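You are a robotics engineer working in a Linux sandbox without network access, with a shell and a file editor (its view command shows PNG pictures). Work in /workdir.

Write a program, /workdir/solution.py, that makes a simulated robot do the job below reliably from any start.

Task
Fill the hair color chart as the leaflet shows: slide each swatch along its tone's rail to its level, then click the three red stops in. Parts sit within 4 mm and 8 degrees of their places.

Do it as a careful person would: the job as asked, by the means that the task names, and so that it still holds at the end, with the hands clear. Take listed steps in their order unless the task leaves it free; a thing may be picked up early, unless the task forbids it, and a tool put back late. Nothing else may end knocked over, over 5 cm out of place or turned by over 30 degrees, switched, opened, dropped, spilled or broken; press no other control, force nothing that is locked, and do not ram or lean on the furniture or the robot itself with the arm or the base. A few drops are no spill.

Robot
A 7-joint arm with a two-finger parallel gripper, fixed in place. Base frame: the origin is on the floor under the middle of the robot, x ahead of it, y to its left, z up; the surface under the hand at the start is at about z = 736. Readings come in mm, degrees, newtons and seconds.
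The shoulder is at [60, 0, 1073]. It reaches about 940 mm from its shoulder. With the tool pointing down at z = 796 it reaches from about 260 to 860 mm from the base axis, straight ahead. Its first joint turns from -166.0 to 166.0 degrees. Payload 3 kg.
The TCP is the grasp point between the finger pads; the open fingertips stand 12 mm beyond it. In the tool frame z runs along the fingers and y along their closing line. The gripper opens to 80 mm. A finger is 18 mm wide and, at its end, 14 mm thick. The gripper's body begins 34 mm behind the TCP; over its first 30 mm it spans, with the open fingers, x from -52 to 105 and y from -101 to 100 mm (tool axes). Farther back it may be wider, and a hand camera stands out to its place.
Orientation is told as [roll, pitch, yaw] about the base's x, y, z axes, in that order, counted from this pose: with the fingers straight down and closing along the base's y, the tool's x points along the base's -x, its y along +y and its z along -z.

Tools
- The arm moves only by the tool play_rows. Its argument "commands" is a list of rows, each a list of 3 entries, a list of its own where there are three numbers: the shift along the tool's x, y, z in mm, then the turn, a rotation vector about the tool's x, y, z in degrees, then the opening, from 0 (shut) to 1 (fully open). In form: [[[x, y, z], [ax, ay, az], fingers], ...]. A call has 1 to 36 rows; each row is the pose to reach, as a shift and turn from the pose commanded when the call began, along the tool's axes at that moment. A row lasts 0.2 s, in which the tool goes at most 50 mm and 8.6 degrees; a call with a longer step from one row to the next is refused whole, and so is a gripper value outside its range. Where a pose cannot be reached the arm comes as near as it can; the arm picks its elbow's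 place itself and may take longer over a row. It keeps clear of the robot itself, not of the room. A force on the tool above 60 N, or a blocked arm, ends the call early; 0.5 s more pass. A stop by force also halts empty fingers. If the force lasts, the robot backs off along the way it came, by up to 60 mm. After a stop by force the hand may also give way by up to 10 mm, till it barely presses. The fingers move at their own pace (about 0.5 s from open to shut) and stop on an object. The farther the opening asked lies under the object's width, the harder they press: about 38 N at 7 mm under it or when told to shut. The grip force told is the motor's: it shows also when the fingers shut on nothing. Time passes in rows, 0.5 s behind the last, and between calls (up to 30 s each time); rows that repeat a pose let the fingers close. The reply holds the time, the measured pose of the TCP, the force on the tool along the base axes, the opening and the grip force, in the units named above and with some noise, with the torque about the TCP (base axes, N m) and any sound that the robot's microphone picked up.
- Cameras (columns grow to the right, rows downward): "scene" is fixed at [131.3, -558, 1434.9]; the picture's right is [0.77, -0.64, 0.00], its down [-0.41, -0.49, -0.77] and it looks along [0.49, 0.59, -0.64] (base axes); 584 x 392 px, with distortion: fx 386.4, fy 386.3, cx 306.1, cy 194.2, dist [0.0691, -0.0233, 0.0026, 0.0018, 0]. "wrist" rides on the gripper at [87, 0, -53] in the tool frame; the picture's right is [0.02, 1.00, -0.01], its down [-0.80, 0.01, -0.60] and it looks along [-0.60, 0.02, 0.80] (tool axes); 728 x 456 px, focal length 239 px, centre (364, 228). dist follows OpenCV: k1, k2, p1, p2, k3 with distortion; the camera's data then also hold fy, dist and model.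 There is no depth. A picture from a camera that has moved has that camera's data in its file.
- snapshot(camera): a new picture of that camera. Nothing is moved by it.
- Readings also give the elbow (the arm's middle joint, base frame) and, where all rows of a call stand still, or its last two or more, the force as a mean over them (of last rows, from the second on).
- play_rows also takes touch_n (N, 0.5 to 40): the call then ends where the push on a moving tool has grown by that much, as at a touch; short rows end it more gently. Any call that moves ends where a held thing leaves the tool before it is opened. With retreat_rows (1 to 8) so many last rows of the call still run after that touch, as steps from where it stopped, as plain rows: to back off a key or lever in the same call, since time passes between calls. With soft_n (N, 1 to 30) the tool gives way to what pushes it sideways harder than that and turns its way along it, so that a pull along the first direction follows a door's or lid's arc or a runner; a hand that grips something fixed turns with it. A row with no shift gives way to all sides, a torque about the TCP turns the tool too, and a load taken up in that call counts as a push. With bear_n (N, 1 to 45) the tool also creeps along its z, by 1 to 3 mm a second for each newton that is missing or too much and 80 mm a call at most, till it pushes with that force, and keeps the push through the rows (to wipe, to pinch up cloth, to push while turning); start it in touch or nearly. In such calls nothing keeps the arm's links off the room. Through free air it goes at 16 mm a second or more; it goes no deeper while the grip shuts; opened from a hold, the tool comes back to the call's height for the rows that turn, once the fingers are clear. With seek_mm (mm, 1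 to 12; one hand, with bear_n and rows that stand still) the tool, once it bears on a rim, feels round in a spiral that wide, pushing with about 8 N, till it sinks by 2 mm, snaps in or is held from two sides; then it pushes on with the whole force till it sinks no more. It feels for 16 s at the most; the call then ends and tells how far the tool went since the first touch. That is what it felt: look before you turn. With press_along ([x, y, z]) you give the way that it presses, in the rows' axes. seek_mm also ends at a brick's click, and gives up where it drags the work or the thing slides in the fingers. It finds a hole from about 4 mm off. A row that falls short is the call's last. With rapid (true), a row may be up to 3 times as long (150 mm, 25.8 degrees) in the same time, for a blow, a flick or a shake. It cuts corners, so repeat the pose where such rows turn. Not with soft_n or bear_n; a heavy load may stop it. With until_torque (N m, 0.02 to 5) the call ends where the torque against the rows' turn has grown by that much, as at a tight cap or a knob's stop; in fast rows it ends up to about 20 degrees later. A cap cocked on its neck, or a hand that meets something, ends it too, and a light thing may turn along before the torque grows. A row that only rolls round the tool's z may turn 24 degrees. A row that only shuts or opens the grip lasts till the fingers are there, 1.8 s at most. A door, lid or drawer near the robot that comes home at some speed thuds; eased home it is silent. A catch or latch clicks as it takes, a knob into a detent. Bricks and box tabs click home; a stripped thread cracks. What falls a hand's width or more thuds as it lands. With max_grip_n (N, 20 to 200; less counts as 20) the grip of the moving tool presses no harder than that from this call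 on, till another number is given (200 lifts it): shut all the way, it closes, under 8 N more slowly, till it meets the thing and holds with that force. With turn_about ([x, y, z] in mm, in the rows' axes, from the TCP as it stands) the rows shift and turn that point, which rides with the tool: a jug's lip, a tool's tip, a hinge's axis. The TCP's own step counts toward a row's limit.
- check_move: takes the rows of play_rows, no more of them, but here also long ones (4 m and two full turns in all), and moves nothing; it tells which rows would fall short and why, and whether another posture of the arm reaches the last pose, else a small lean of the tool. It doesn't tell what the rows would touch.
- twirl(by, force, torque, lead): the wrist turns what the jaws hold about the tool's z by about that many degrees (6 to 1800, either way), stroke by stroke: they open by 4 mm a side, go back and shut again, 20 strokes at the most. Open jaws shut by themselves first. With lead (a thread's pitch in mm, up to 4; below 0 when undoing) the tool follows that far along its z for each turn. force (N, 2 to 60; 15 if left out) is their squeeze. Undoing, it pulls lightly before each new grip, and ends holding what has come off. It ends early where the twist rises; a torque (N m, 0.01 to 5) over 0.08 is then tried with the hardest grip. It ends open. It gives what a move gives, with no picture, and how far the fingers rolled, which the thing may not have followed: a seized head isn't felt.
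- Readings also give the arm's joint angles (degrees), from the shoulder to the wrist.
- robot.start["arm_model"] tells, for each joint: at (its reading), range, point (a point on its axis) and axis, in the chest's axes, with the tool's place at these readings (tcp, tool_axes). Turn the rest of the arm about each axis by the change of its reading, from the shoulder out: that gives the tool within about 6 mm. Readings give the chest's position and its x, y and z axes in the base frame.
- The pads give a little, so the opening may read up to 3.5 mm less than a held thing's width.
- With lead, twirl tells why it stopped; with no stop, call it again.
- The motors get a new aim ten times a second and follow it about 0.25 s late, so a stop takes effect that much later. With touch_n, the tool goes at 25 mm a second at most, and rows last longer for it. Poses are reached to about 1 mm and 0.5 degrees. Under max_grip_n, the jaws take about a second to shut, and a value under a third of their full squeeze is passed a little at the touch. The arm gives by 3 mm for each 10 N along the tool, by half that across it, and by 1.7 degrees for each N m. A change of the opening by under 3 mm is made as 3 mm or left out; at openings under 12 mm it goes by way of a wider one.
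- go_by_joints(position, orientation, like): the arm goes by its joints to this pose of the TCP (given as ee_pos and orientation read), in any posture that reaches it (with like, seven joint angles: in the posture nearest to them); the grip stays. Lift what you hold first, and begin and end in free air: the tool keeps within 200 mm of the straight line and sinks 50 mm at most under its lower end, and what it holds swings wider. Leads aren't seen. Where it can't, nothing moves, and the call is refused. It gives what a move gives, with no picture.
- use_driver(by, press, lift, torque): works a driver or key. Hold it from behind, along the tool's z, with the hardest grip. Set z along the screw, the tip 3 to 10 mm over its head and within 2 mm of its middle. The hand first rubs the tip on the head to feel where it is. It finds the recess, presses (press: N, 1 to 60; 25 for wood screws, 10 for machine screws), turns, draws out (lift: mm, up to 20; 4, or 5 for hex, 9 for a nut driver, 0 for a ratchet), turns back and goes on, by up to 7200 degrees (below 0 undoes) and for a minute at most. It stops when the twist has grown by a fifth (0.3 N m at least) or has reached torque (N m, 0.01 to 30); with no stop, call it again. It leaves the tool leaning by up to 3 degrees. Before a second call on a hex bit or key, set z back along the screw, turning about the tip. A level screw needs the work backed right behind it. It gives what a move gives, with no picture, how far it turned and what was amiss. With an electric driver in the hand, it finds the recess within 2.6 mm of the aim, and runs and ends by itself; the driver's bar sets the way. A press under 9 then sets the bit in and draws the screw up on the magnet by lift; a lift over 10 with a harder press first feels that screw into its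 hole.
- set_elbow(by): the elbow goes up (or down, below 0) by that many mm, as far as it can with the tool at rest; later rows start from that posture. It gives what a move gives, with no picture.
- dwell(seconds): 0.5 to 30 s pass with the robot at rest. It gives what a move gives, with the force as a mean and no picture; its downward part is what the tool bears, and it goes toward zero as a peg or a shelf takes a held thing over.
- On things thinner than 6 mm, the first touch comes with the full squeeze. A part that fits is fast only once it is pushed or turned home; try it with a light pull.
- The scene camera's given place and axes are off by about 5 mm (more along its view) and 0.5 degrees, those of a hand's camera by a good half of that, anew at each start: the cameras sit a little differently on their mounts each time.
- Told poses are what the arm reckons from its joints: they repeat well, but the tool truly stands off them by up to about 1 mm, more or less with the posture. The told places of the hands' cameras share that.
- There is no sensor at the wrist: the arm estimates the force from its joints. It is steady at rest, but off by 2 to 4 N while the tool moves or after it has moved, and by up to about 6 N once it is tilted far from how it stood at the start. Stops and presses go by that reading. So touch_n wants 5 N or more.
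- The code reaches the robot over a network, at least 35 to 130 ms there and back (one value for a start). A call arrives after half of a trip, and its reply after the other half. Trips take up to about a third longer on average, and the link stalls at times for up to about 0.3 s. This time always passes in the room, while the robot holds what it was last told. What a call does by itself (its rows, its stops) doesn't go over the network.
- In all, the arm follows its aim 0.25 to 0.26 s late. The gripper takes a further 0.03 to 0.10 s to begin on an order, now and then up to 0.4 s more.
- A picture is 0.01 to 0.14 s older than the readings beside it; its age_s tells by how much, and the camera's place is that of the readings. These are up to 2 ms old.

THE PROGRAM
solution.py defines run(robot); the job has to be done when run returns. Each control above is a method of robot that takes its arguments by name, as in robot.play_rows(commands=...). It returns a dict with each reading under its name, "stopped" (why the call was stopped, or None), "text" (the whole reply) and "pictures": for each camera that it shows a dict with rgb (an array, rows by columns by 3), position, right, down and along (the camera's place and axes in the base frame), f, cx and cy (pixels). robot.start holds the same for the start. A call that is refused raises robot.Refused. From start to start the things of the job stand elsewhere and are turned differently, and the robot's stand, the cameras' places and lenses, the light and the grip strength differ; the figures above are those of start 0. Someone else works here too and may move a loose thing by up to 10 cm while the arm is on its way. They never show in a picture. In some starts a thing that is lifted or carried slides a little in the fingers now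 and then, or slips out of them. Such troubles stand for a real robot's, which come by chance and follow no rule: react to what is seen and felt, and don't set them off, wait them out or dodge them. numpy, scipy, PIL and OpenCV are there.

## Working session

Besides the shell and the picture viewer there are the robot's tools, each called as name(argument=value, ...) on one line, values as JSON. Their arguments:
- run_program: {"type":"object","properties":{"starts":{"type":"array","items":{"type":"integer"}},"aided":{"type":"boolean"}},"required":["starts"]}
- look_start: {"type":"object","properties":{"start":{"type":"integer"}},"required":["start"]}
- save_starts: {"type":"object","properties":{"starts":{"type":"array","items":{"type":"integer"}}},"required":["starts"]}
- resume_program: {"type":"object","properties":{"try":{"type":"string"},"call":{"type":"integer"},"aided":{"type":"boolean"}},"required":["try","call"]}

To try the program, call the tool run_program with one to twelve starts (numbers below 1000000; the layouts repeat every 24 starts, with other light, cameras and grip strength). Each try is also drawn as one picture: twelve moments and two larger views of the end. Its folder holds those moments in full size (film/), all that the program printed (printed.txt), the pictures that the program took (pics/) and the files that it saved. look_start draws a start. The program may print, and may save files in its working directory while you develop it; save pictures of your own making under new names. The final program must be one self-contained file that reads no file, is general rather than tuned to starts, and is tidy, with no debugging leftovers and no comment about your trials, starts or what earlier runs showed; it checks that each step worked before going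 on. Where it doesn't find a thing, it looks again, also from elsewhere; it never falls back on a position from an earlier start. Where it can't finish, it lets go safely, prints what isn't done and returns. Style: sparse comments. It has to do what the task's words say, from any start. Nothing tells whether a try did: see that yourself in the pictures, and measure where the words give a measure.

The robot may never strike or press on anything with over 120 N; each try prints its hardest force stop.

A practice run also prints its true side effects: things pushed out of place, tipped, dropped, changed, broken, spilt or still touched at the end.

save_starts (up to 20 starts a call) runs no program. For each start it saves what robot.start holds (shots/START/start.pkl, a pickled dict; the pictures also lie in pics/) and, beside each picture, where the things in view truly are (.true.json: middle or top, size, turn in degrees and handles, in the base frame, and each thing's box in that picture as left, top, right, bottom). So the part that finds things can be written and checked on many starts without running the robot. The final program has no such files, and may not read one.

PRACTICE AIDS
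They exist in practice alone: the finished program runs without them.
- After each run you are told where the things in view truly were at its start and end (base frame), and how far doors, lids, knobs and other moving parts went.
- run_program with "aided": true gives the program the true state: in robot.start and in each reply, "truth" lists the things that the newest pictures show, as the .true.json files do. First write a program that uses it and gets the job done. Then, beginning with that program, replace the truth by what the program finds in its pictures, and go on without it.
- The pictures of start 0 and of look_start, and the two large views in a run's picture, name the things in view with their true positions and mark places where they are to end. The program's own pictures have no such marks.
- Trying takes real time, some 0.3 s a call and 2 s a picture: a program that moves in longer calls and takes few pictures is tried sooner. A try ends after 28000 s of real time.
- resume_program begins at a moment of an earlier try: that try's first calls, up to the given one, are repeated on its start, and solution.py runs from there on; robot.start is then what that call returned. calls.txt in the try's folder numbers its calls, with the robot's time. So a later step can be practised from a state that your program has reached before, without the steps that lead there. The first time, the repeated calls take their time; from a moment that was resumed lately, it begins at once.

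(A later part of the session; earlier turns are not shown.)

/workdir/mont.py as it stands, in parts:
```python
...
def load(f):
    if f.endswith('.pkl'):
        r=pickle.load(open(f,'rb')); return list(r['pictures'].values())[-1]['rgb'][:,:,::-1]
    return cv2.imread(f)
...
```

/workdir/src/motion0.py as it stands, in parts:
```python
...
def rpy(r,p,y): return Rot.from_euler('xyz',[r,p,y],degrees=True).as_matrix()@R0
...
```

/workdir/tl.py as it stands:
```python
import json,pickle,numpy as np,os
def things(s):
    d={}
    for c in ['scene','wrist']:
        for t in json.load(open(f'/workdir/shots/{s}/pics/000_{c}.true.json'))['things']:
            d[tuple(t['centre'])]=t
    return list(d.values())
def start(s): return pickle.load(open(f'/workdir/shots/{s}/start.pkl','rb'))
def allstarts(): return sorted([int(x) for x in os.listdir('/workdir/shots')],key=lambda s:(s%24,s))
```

View /workdir/v/a.png

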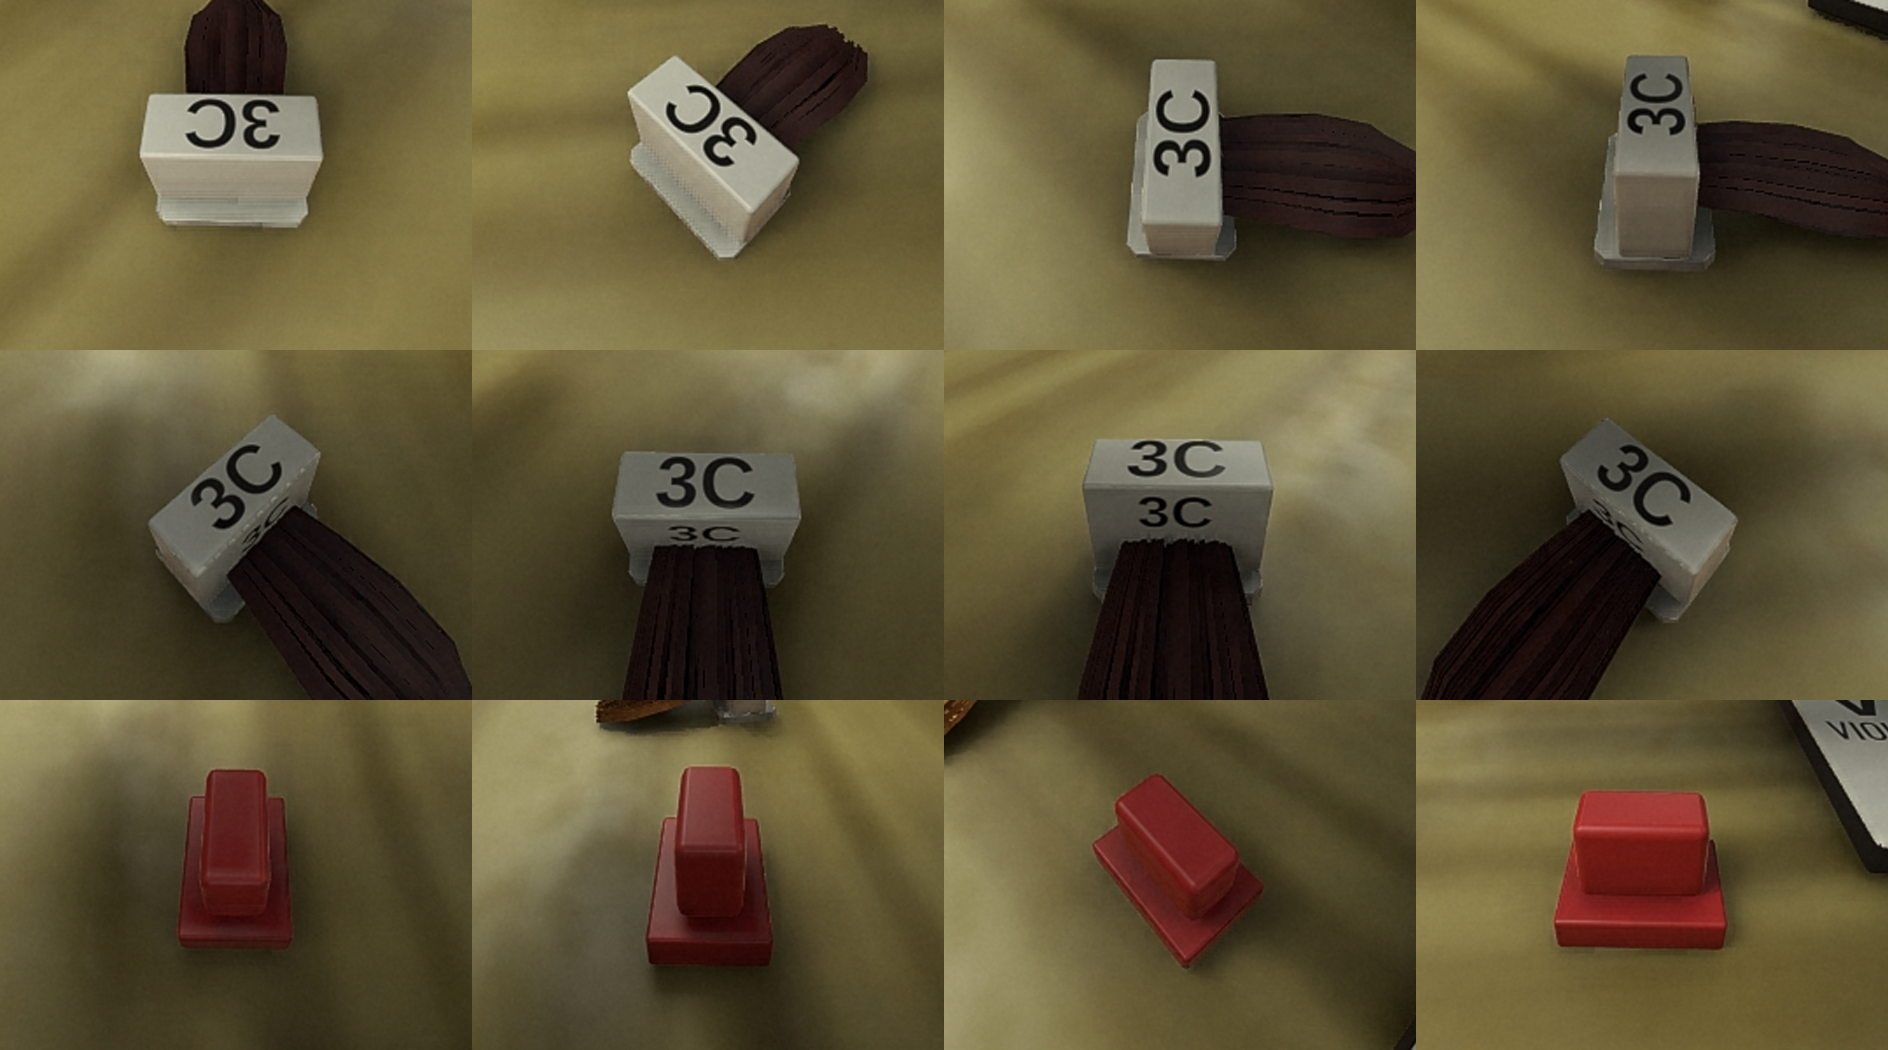

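View /workdir/v/b.png

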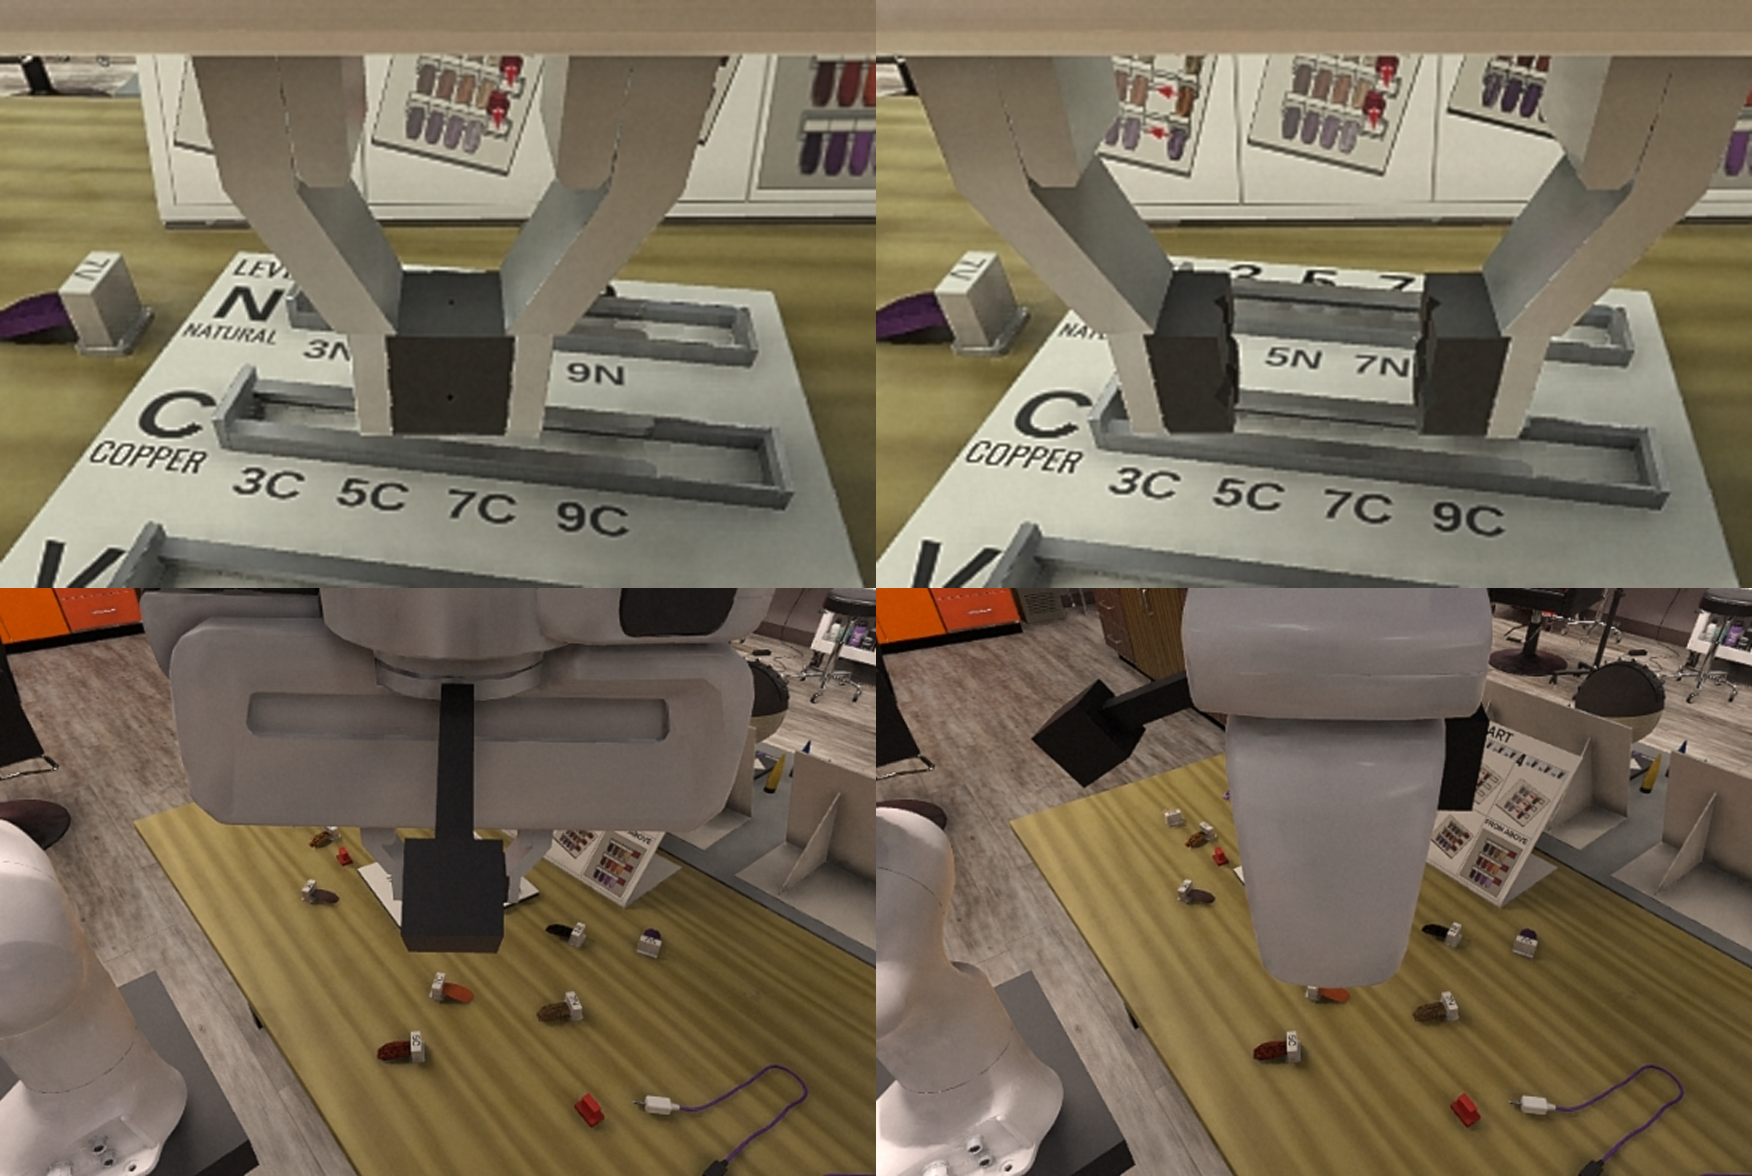

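```bash
cd /workdir; cat > ba.py <<'EOF'
import cv2,pickle,numpy as np,sys
sys.path.insert(0,'src')
from motion0 import *
from scipy.optimize import least_squares
d='runs/006_start0/'
def L(n):
    r=pickle.load(open(d+n+'.pkl','rb')); P=r['pictures']['wrist']
    R=np.array([P['right'],P['down'],P['along']]).T; u,_,v=np.linalg.svd(R)
    return dict(rgb=P['rgb'],g=cv2.cvtColor(P['rgb'],cv2.COLOR_RGB2GRAY).astype(np.float32),t=P['position'],R=u@v,f=P['f'],r=r)
def corr(V,h): return dict(V,t=V['t']+V['R']@h[:3],R=V['R']@Rot.from_rotvec(h[3:6],degrees=True).as_matrix(),f=V['f']*(1+(h[6] if len(h)>6 else 0)))
def proj(V,X):
    q=(X-V['t'])@V['R']; return np.stack([364+V['f']*q[...,0]/q[...,2],228+V['f']*q[...,1]/q[...,2]],-1)-0.5
def back(V,uv,z):
    dd=np.concatenate([(uv+0.5-[364,228])/V['f'],np.ones(uv.shape[:-1]+(1,))],-1)@V['R'].T
    return V['t']+dd*((z-V['t'][2])/dd[...,2:])
def frame(yaw):
    a=np.radians(yaw); return np.array([[np.cos(a),-np.sin(a),0],[np.sin(a),np.cos(a),0],[0,0,1]])
def ortho(V,o,F,x0,x1,y0,y1,ppm,key='g'):
    xs=x0+(np.arange(round((x1-x0)*ppm))+.5)/ppm; ys=y1-(np.arange(round((y1-y0)*ppm))+.5)/ppm
    X=o+xs[None,:,None]*F[:,0]+ys[:,None,None]*F[:,1]
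    uv=proj(V,X).astype(np.float32)
    return cv2.remap(V[key],uv[...,0],uv[...,1],cv2.INTER_CUBIC),uv
if __name__=='__main__':
    Vs=[L(f'B{i}') for i in range(23)]
    o=np.array([647,99,744.]);F=frame(-99)
    ims=[ortho(Vs[i],o,F,-125,125,-140,140,3.6,'rgb')[0][:,:,::-1] for i in (0,8)]
    cv2.imwrite('v/a.png',np.hstack(ims))
    for V in Vs[:6]:
        R=rpy(*V['r']['orientation']); print(R.T@(V['t']-V['r']['ee_pos']),Rot.from_matrix(R.T@V['R']).as_rotvec(degrees=True))
EOF
python3 ba.py
```

```text
Traceback (most recent call last):
  File "/workdir/ba.py", line 29, in <module>
    R=rpy(*V['r']['orientation']); print(R.T@(V['t']-V['r']['ee_pos']),Rot.from_matrix(R.T@V['R']).as_rotvec(degrees=True))
           ~~~~~~^^^^^^^^^^^^^^^
KeyError: 'orientation'
```

View /workdir/v/a.png

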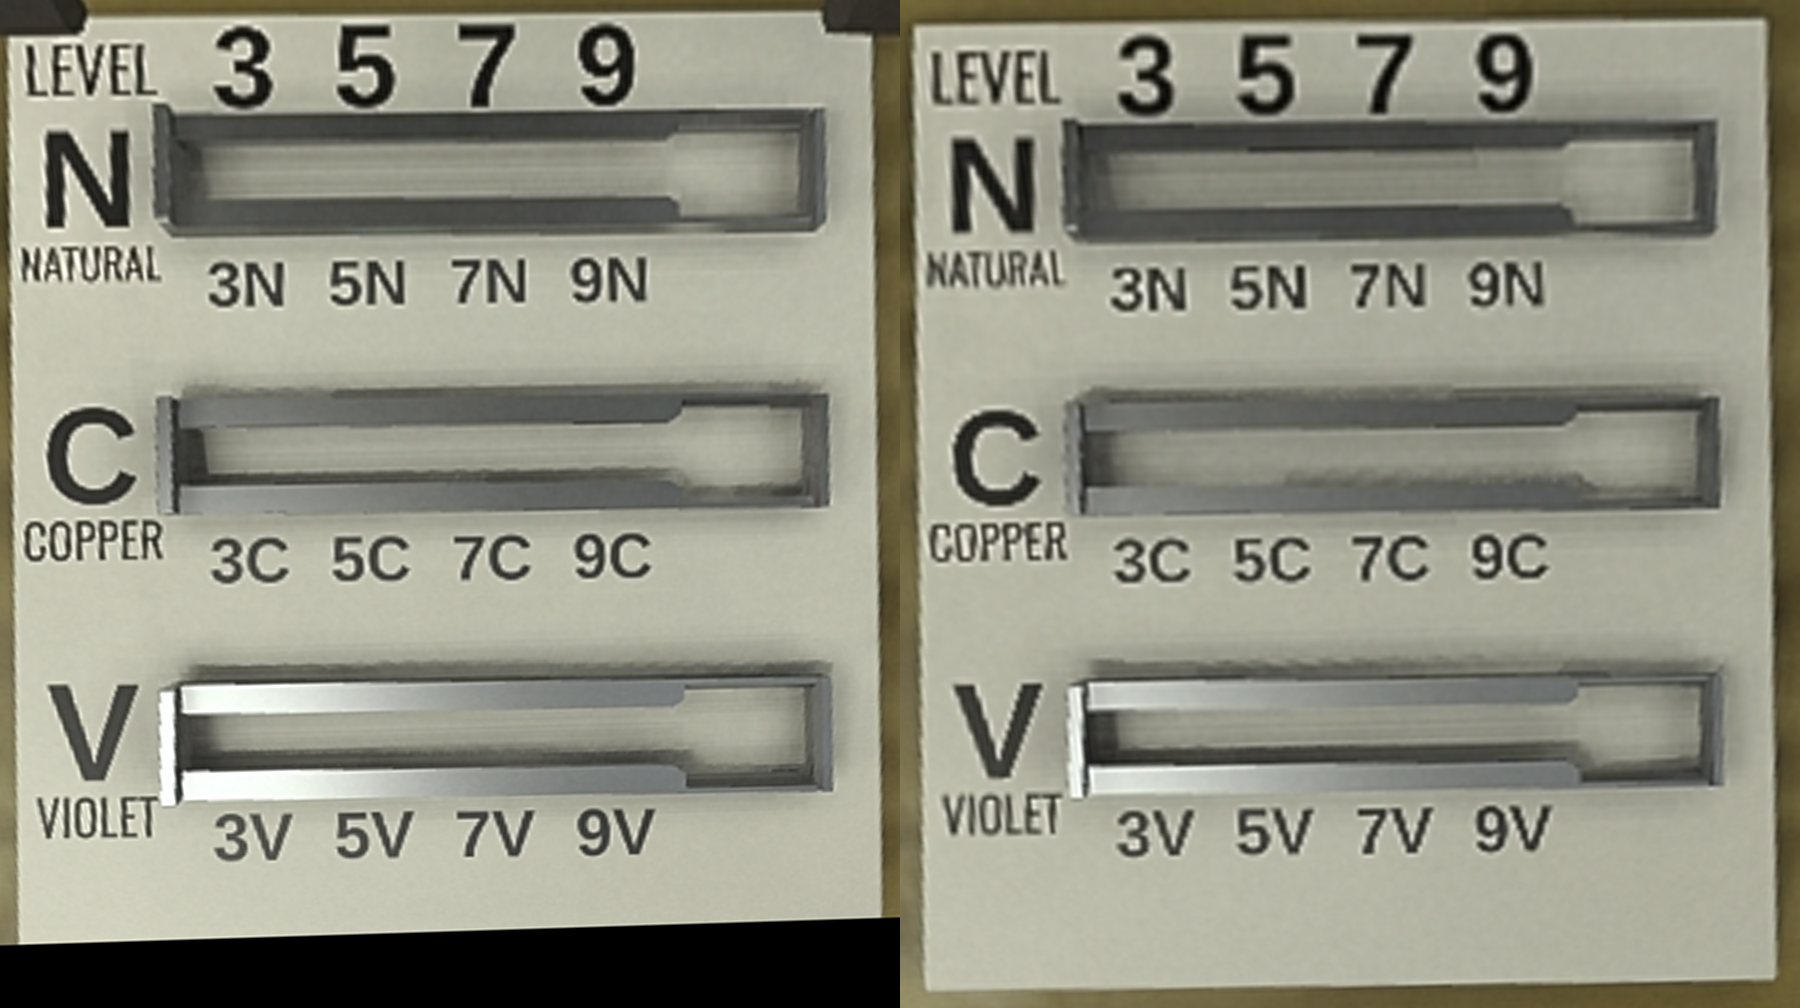

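```bash
cd /workdir; cat > ba2.py <<'EOF'
from ba import *
np.set_printoptions(precision=2,suppress=True,linewidth=160)
Vs=[L(f'B{i}') for i in range(23)]
print({k:v for k,v in Vs[0]['r'].items() if k!='pictures'})
o=np.array([647,99,744.]);F=frame(-99)
px=[(247,284),(368,282),(490,281),(610,280),(250,560),(371,558),(492,557),(613,556),(253,836),(374,835),(495,833),(616,832),(85,178),(88,456),(90,731),(243,66),(365,65),(486,64),(607,63),(85,72),(85,264),(88,541),(92,817)]
X=np.array([o+F@[u/3.6-125,140-v/3.6,0] for u,v in px])
uv0=proj(Vs[0],X)
half=[(13,8)]*12+[(14,15)]*3+[(10,9)]*4+[(15,7)]*4
h=np.zeros(6); z=750.
def sub(r):
    _,m,_,(x,y)=cv2.minMaxLoc(r)
    if not(0<x<r.shape[1]-1 and 0<y<r.shape[0]-1): return 0,0,0
    return m,x+.5*(r[y,x-1]-r[y,x+1])/(r[y,x-1]-2*m+r[y,x+1]),y+.5*(r[y-1,x]-r[y+1,x])/(r[y-1,x]-2*m+r[y+1,x])
for it,S in enumerate((10,5,3,2)):
    W=[corr(V,h) for V in Vs]; X=back(W[0],uv0,z); obs=[]
    for j,(a,b) in enumerate(half):
        T,_=ortho(W[0],X[j],F,-a,a,-b,b,4)
        for i,V in enumerate(W):
            I,uv=ortho(V,X[j],F,-a-S,a+S,-b-S,b+S,4)
            if uv.min()<0 or uv[...,0].max()>727 or uv[...,1].max()>430 or (X[j]-V['t'])@V['R'][:,2]<30: continue
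            m,x,y=sub(cv2.matchTemplate(I,T,cv2.TM_CCOEFF_NORMED))
            if m>(0.8 if it==0 else .92): obs.append((i,j,proj(V,X[j]+F@[x/4-S,S-y/4,0])))
    I=np.array([o_[0] for o_ in obs]);J=np.array([o_[1] for o_ in obs]);U=np.array([o_[2] for o_ in obs])
    def res(p,pv=False):
        P=np.c_[p[7:7+46].reshape(-1,2),np.full(23,p[6])]; out=np.zeros_like(U)
        for i,V in enumerate(Vs):
            V=corr(V,p[:6])
            if pv: V=corr(V,p[53+6*i:59+6*i])
            out[I==i]=proj(V,P[J[I==i]])-U[I==i]
        if pv: return np.r_[out.ravel()/.15,(p[53:].reshape(-1,6)/[.4,.4,.4,.08,.08,.08]).ravel()]
        return out.ravel()
    s=least_squares(res,np.r_[h,z,X[:,:2].ravel()],loss='soft_l1'); h=s.x[:6]; z=s.x[6]
    print(len(obs),h,z,np.sqrt((s.fun**2).mean()))
s=least_squares(res,np.r_[s.x,np.zeros(138)],args=(True,),loss='soft_l1')
print(s.x[:7],np.sqrt((s.fun[:-138]**2).mean())*.15, np.sqrt(np.diag(np.linalg.inv(s.jac.T@s.jac)))[:7]); print(s.x[53:].reshape(-1,6))
P=s.x[7:53].reshape(-1,2)
dd=(P[[3,7,11]]-P[[0,4,8]]).mean(0); yaw=np.degrees(np.arctan2(dd[1],dd[0])); print(yaw,np.linalg.norm(dd)/3)
print((P-[647,99])@frame(yaw)[:2,:2])
pickle.dump((s.x,yaw),open('ba.pkl','wb'))
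EOF
python3 ba2.py
```

```text
{'stopped': None, 'text': 'taken', 'taken': ''}
301 [ 0.86 -2.43  4.96 -0.13 -0.37  0.14] 748.9710628888465 0.24639258751123952
271 [ 0.83 -2.47  4.96 -0.15 -0.36  0.12] 748.9597824508048 0.24284251646722887
270 [ 0.82 -2.47  4.96 -0.15 -0.35  0.13] 748.9595416663086 0.2410343974883381
271 [ 0.82 -2.45  4.94 -0.15 -0.35  0.12] 748.9726412045973 0.24190478621521644
[  0.76  -2.07   4.75  -0.06  -0.37   0.16 749.18] 0.03789644822017488 [0.13 0.52 0.78 0.03 0.04 0.06 0.91]
[[ 0.07 -0.02  0.11 -0.02  0.02 -0.01]
 [-0.16  0.1  -0.01 -0.02 -0.02 -0.01]
 [ 0.04 -0.02  0.2   0.    0.02  0.01]
 [-0.17 -0.    0.04  0.01  0.    0.04]
 [-0.04 -0.24  0.22 -0.01  0.01  0.04]
 [-0.22 -0.07  0.15 -0.   -0.01  0.04]
 [ 0.03  0.32 -0.13 -0.03  0.01 -0.  ]
 [ 0.02  0.16 -0.01 -0.03  0.01 -0.  ]
 [ 0.18  0.17 -0.14 -0.05  0.06 -0.02]
 [-0.05  0.22 -0.13  0.   -0.04 -0.06]
 [ 0.2   0.01  0.03 -0.   -0.03 -0.02]
 [-0.17 -0.07 -0.12 -0.   -0.05 -0.01]
 [ 0.14  0.05 -0.01  0.02 -0.04 -0.04]
 [ 0.02 -0.1  -0.1   0.03 -0.02 -0.03]
 [-0.08 -0.14 -0.03  0.01 -0.   -0.02]
 [ 0.18 -0.05 -0.16  0.01  0.01 -0.05]
 [ 0.08 -0.24  0.03  0.01 -0.02 -0.04]
 [-0.1  -0.13  0.    0.01  0.01 -0.  ]
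 [ 0.12 -0.11 -0.07  0.02  0.03  0.07]
 [-0.18 -0.01  0.09  0.02  0.03  0.05]
 [-0.   -0.19 -0.01  0.04  0.01  0.05]
 [ 0.18  0.09  0.2  -0.    0.02  0.04]
 [-0.08  0.4  -0.12 -0.01 -0.01  0.01]]
-98.65094911667347 31.999248418403997
[[-52.68  58.03]
 [-20.76  58.29]
 [ 11.54  58.16]
 [ 43.34  58.13]
 [-52.61 -14.97]
 [-20.66 -14.8 ]
 [ 11.35 -14.82]
 [ 43.39 -14.95]
 [-52.56 -87.87]
 [-20.62 -88.  ]
 [ 11.38 -87.83]
 [ 43.42 -87.99]
 [-95.14  86.4 ]
 [-95.06  12.94]
 [-95.24 -59.66]
 [-53.15 115.64]
 [-20.93 115.64]
 [ 11.14 115.84]
 [ 43.18 115.78]
 [-94.86 114.38]
 [-95.35  63.65]
 [-95.27  -9.52]
 [-94.93 -82.34]]
```

```bash
cd /workdir; cat > ba3.py <<'EOF'
from ba import *
np.set_printoptions(precision=2,suppress=True,linewidth=160)
x,yaw=pickle.load(open('ba.pkl','rb'))
W=[corr(corr(L(f'B{i}'),x[:6]),x[53+6*i:59+6*i]) for i in range(23)]
F=frame(yaw); o=np.array([647,99,x[6]])
def grid(im,x0,x1,y0,y1,ppm,st=5):
    im=im.copy()
    for a in range(int(np.ceil(x0/st))*st,int(x1)+1,st):
        u=int((a-x0)*ppm); cv2.putText(im,str(a),(u-10,12),0,.4,(0,0,255),1)
        for b in range(int(np.ceil(y0/st))*st,int(y1)+1,st):
            v=int((y1-b)*ppm); cv2.circle(im,(u,v),1,(0,0,255),-1); cv2.putText(im,str(b),(0,v+4),0,.4,(0,0,255),1)
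    return im
if __name__=='__main__':
    for i in (0,8,3,7):
        g,_=ortho(W[i],o,F,-130,130,-145,145,10)
        p=np.abs(np.diff(g[1700:1800].mean(0))); q=np.abs(np.diff(g[:,2000:2100].mean(1)))
        print(i,(W[i]['t']-o)@F,(p[:250].argmax()+1)/10-130,(p[-250:].argmax()+len(p)-250+1)/10-130,145-(q[:250].argmax()+1)/10,145-(q[-250:].argmax()+len(q)-250+1)/10)
    ims=[]
    for i in (11,18,21,22,14,8):
        print(i,(W[i]['t']-o)@F)
        b=(50,112,-85,-35,10)
        im=ortho(W[i],o,F,*b,'rgb')[0][:,:,::-1]
        ims.append(grid((255*(im/220.)**.7).clip(0,255).astype(np.uint8),*b))
    cv2.imwrite('v/a.png',np.vstack([np.hstack(ims[:3]),np.hstack(ims[3:])]))
EOF
python3 ba3.py
```

```text
0 [  3.4   -9.04 209.37] -114.8 113.69999999999999 129.0 -120.0
8 [  4.09 -11.45 289.87] -114.9 113.9 129.2 -129.5
3 [ 41.34   2.74 185.42] -114.3 105.0 129.2 -129.10000000000002
7 [-41.79  -5.23 185.24] -129.9 113.4 129.1 -129.2
11 [ 74.76 -72.15  88.67]
18 [ 99.32 -54.55  87.48]
21 [171.54 -55.    64.21]
22 [ 30.8  -60.22  87.52]
14 [75.13  7.21 89.15]
8 [  4.09 -11.45 289.87]
```

View /workdir/v/a.png

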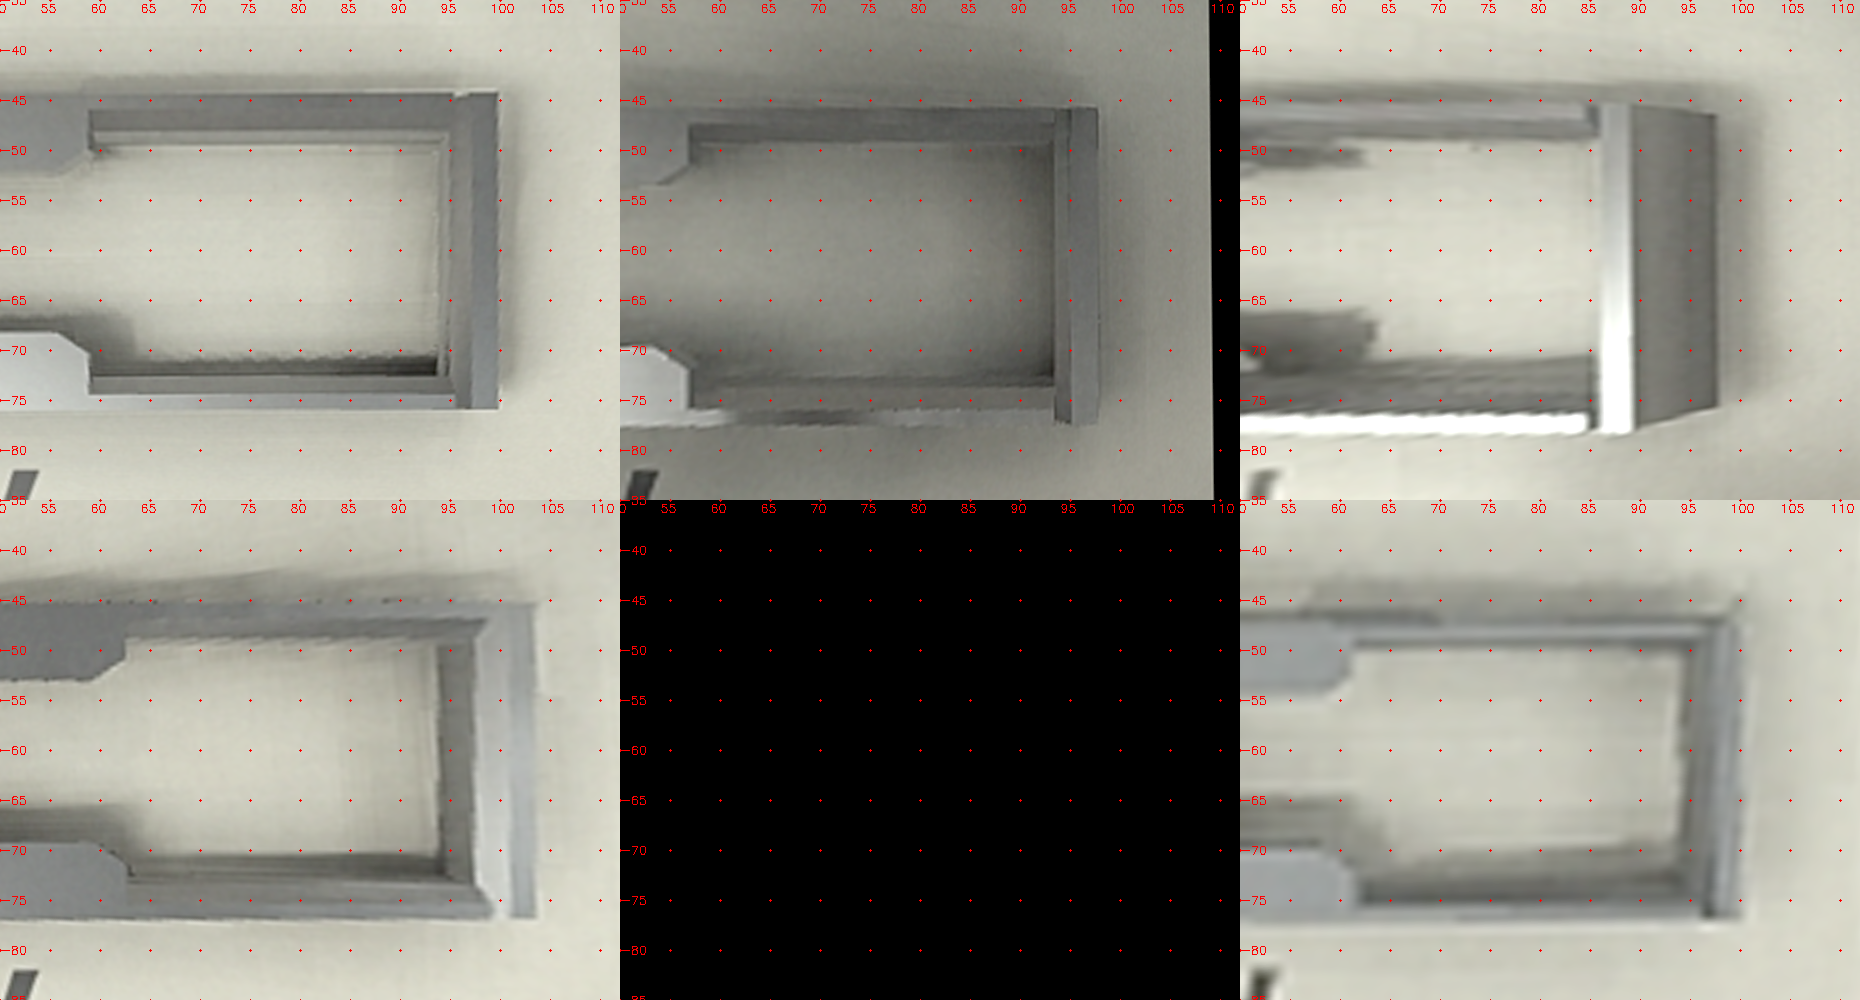

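```bash
cd /workdir; cat > ba4.py <<'EOF'
from ba3 import *
S=[corr(L(f'S{i}'),x[:6]) for i in range(8)]; T=[corr(L(f'T{i}'),x[:6]) for i in range(5)]
c=np.array([447-23.5*np.sin(np.radians(36)),210+23.5*np.cos(np.radians(36)),763]);Fs=frame(36)
for z in np.arange(761,765,.25):
    c[2]=z; I=np.array([ortho(V,c,Fs,-11,11,-5,4,5)[0].ravel() for V in S]); print(z,np.corrcoef(I).mean().round(3),end='; ')
c[2]=763.1
def show(V,c,F,b): return grid((255*(ortho(V,c,F,*b,'rgb')[0][:,:,::-1]/220.)**.6).clip(0,255).astype(np.uint8),*b)
b=(-22,22,-16,16,10.5)
ims=[show(S[2],c,Fs,b),show(S[0],c,Fs,b),show(S[1],c-[0,0,23],Fs,b),show(S[3],c-[0,0,23],Fs,b)]
b2=(-22,22,-28,4,10.5)
ims+=[show(S[6],c-Fs[:,1]*7,Fs[:,[0,2,1]],b2),show(S[3],c-Fs[:,0]*16,Fs[:,[1,2,0]],b2),show(S[3],c-Fs[:,0]*11,Fs[:,[1,2,0]],(-62,26,-44,20,5.25)),show(S[2],c-[0,0,14],Fs,(-44,44,-60,4,5.25))]
c=np.array([536,281,763.1]);Fs=frame(82)
ims+=[show(T[0],c,Fs,b),show(T[2],c-[0,0,20],Fs,b),show(T[4],c+Fs[:,1]*6,Fs[:,[0,2,1]],b2),show(T[1],c-Fs[:,0]*16,Fs[:,[1,2,0]],b2)]
cv2.imwrite('v/a.png',np.vstack([np.hstack(ims[i:i+4]) for i in (0,4,8)]))
EOF
python3 ba4.py
```

```text
761.0 0.227; 761.25 0.246; 761.5 0.273; 761.75 0.313; 762.0 0.37; 762.25 0.445; 762.5 0.538; 762.75 0.645; 763.0 0.755; 763.25 0.845; 763.5 0.883; 763.75 0.856; 764.0 0.78; 764.25 0.682; 764.5 0.585; 764.75 0.495; 
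```

View /workdir/v/a.png

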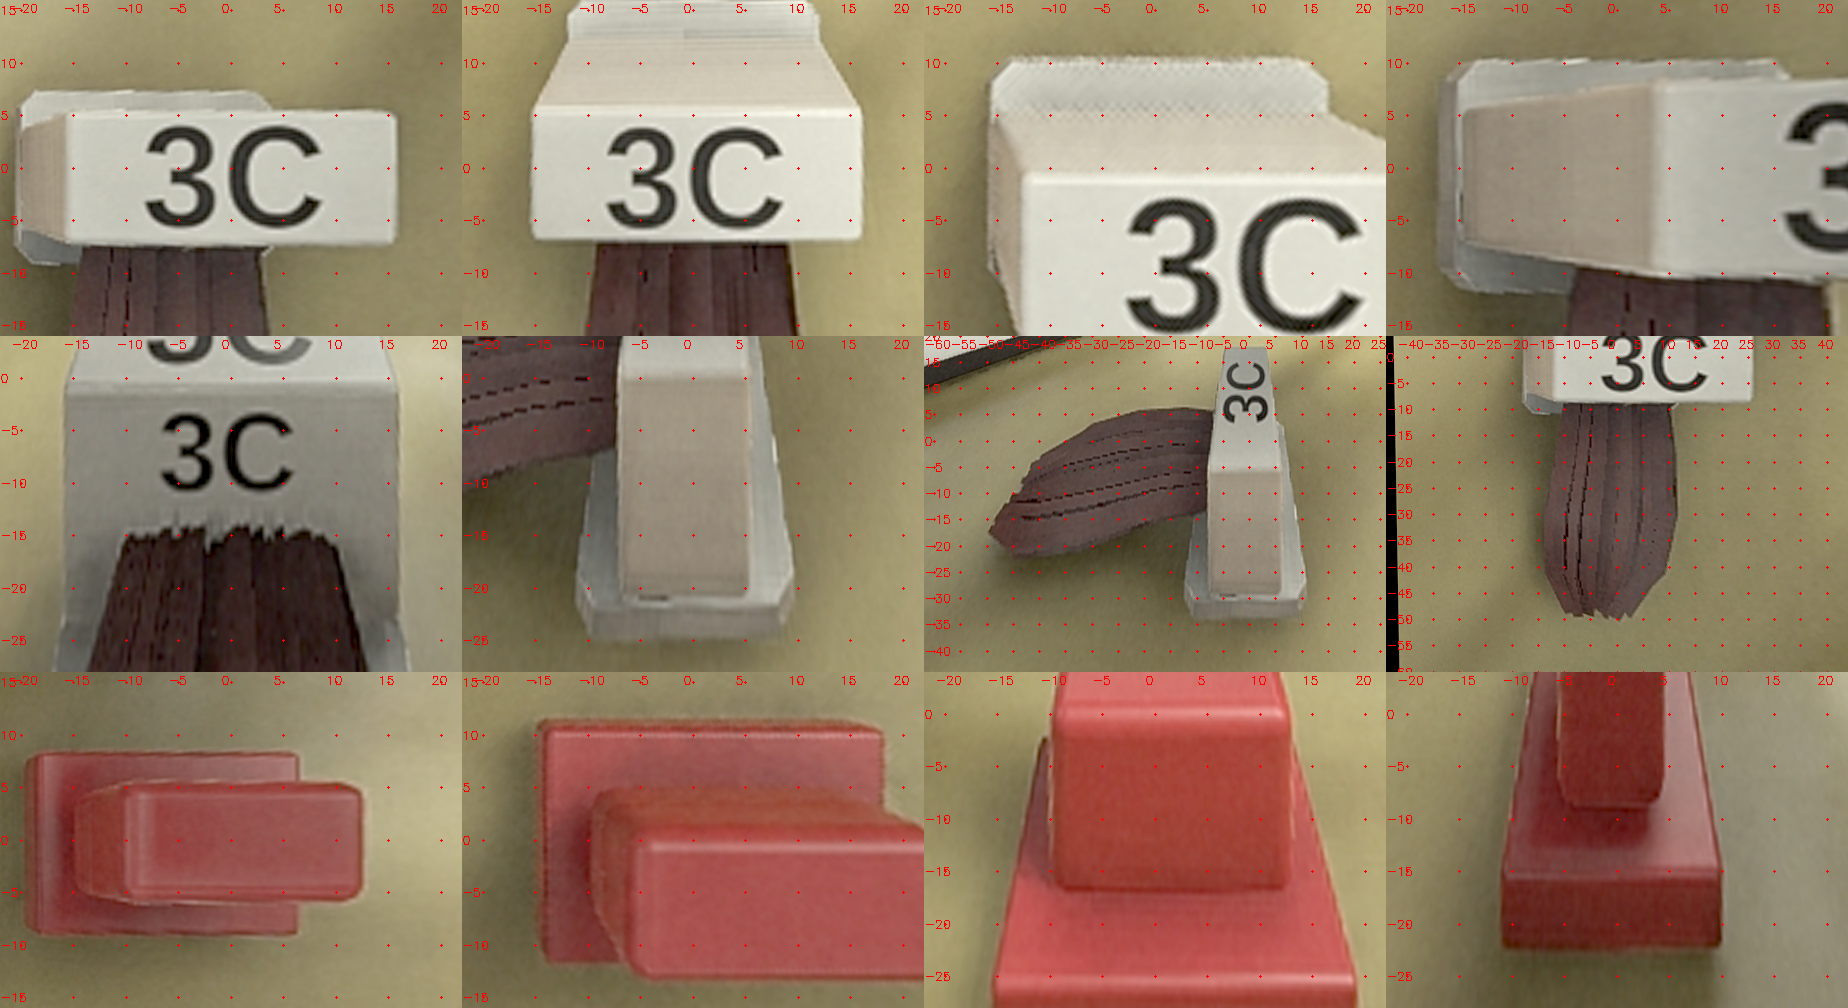

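```bash
cd /workdir
cat > lay.py <<'EOF'
from tl import *
import cv2
ims=[]
for s in range(24):
    T=things(s); P=start(s)['pictures']['scene']; z=T[0]['foot_top_z'][0]
    az=np.radians(45) if T[0]['centre'][1]>400 else 0
    F=np.array([[np.cos(az),-np.sin(az),0],[np.sin(az),np.cos(az),0],[0,0,1]])
    k=2.9
    xs=1150-np.arange(310)*k; ys=750-np.arange(470)*k
    X=np.stack(np.broadcast_arrays(xs[:,None],ys[None],z),-1)@F.T
    q=(X-P['position'])@np.array([P['right'],P['down'],P['along']]).T
    uv,_=cv2.projectPoints(q.reshape(-1,3),np.zeros(3),np.zeros(3),np.array([[P['f'],0,P['cx']],[0,P.get('fy',P['f']),P['cy']],[0,0,1]]),P.get('dist',np.zeros(5)))
    uv=uv.reshape(310,470,2).astype(np.float32)
    im=cv2.remap(P['rgb'],uv[...,0],uv[...,1],cv2.INTER_LINEAR)[:,:,::-1].copy()
    cv2.putText(im,str(s),(5,300),0,.8,(0,255,255),2); ims.append(im)
    out=[]
    for t in T[1:]:
        c=np.array(t['centre'][:2]); a=np.radians(t['yaw'])
        if 'swatch' in t['name']: c=c+np.array([-np.sin(a),np.cos(a)])*21.5*t['size'][1]/65
        r=np.hypot(c[0]-60,c[1]); A=np.degrees(np.arctan2(c[1],c[0]-60))
        if r>825: out.append((t['name'][5:7],round(r),round((t['yaw']-A+180)%360-180)))
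    print(s,round((T[0]['yaw']-np.degrees(np.arctan2(T[0]['centre'][1],T[0]['centre'][0]-60)))),out)
for k in (0,1):
    cv2.imwrite(f'v/{"ab"[k]}.png',np.vstack([np.hstack(ims[12*k+i:12*k+i+4]) for i in (0,4,8)]))
EOF
python3 lay.py
```

```text
0 -109 [('sw', 840, 138)]
1 -114 [('st', 877, 126)]
2 -106 [('sw', 829, 129)]
3 -90 []
4 -114 [('sw', 861, 9)]
5 -92 []
6 -81 [('sw', 832, -7)]
7 -112 [('sw', 877, 1)]
8 68 [('sw', 833, 128)]
9 -88 [('sw', 832, 157)]
10 -84 [('sw', 874, 153), ('sw', 833, 76), ('st', 838, 33)]
11 -194 [('sw', 830, 170), ('sw', 835, -111)]
12 -108 []
13 -96 [('sw', 827, -8), ('st', 829, -2)]
14 -97 []
15 -101 []
16 -97 []
17 -111 [('sw', 856, -44), ('sw', 876, 148)]
18 6 []
19 -86 [('sw', 881, -89)]
20 89 [('st', 837, 109)]
21 -108 [('sw', 829, 21), ('sw', 872, -115)]
22 -85 [('sw', 832, 114), ('st', 830, -8)]
23 -104 []
```

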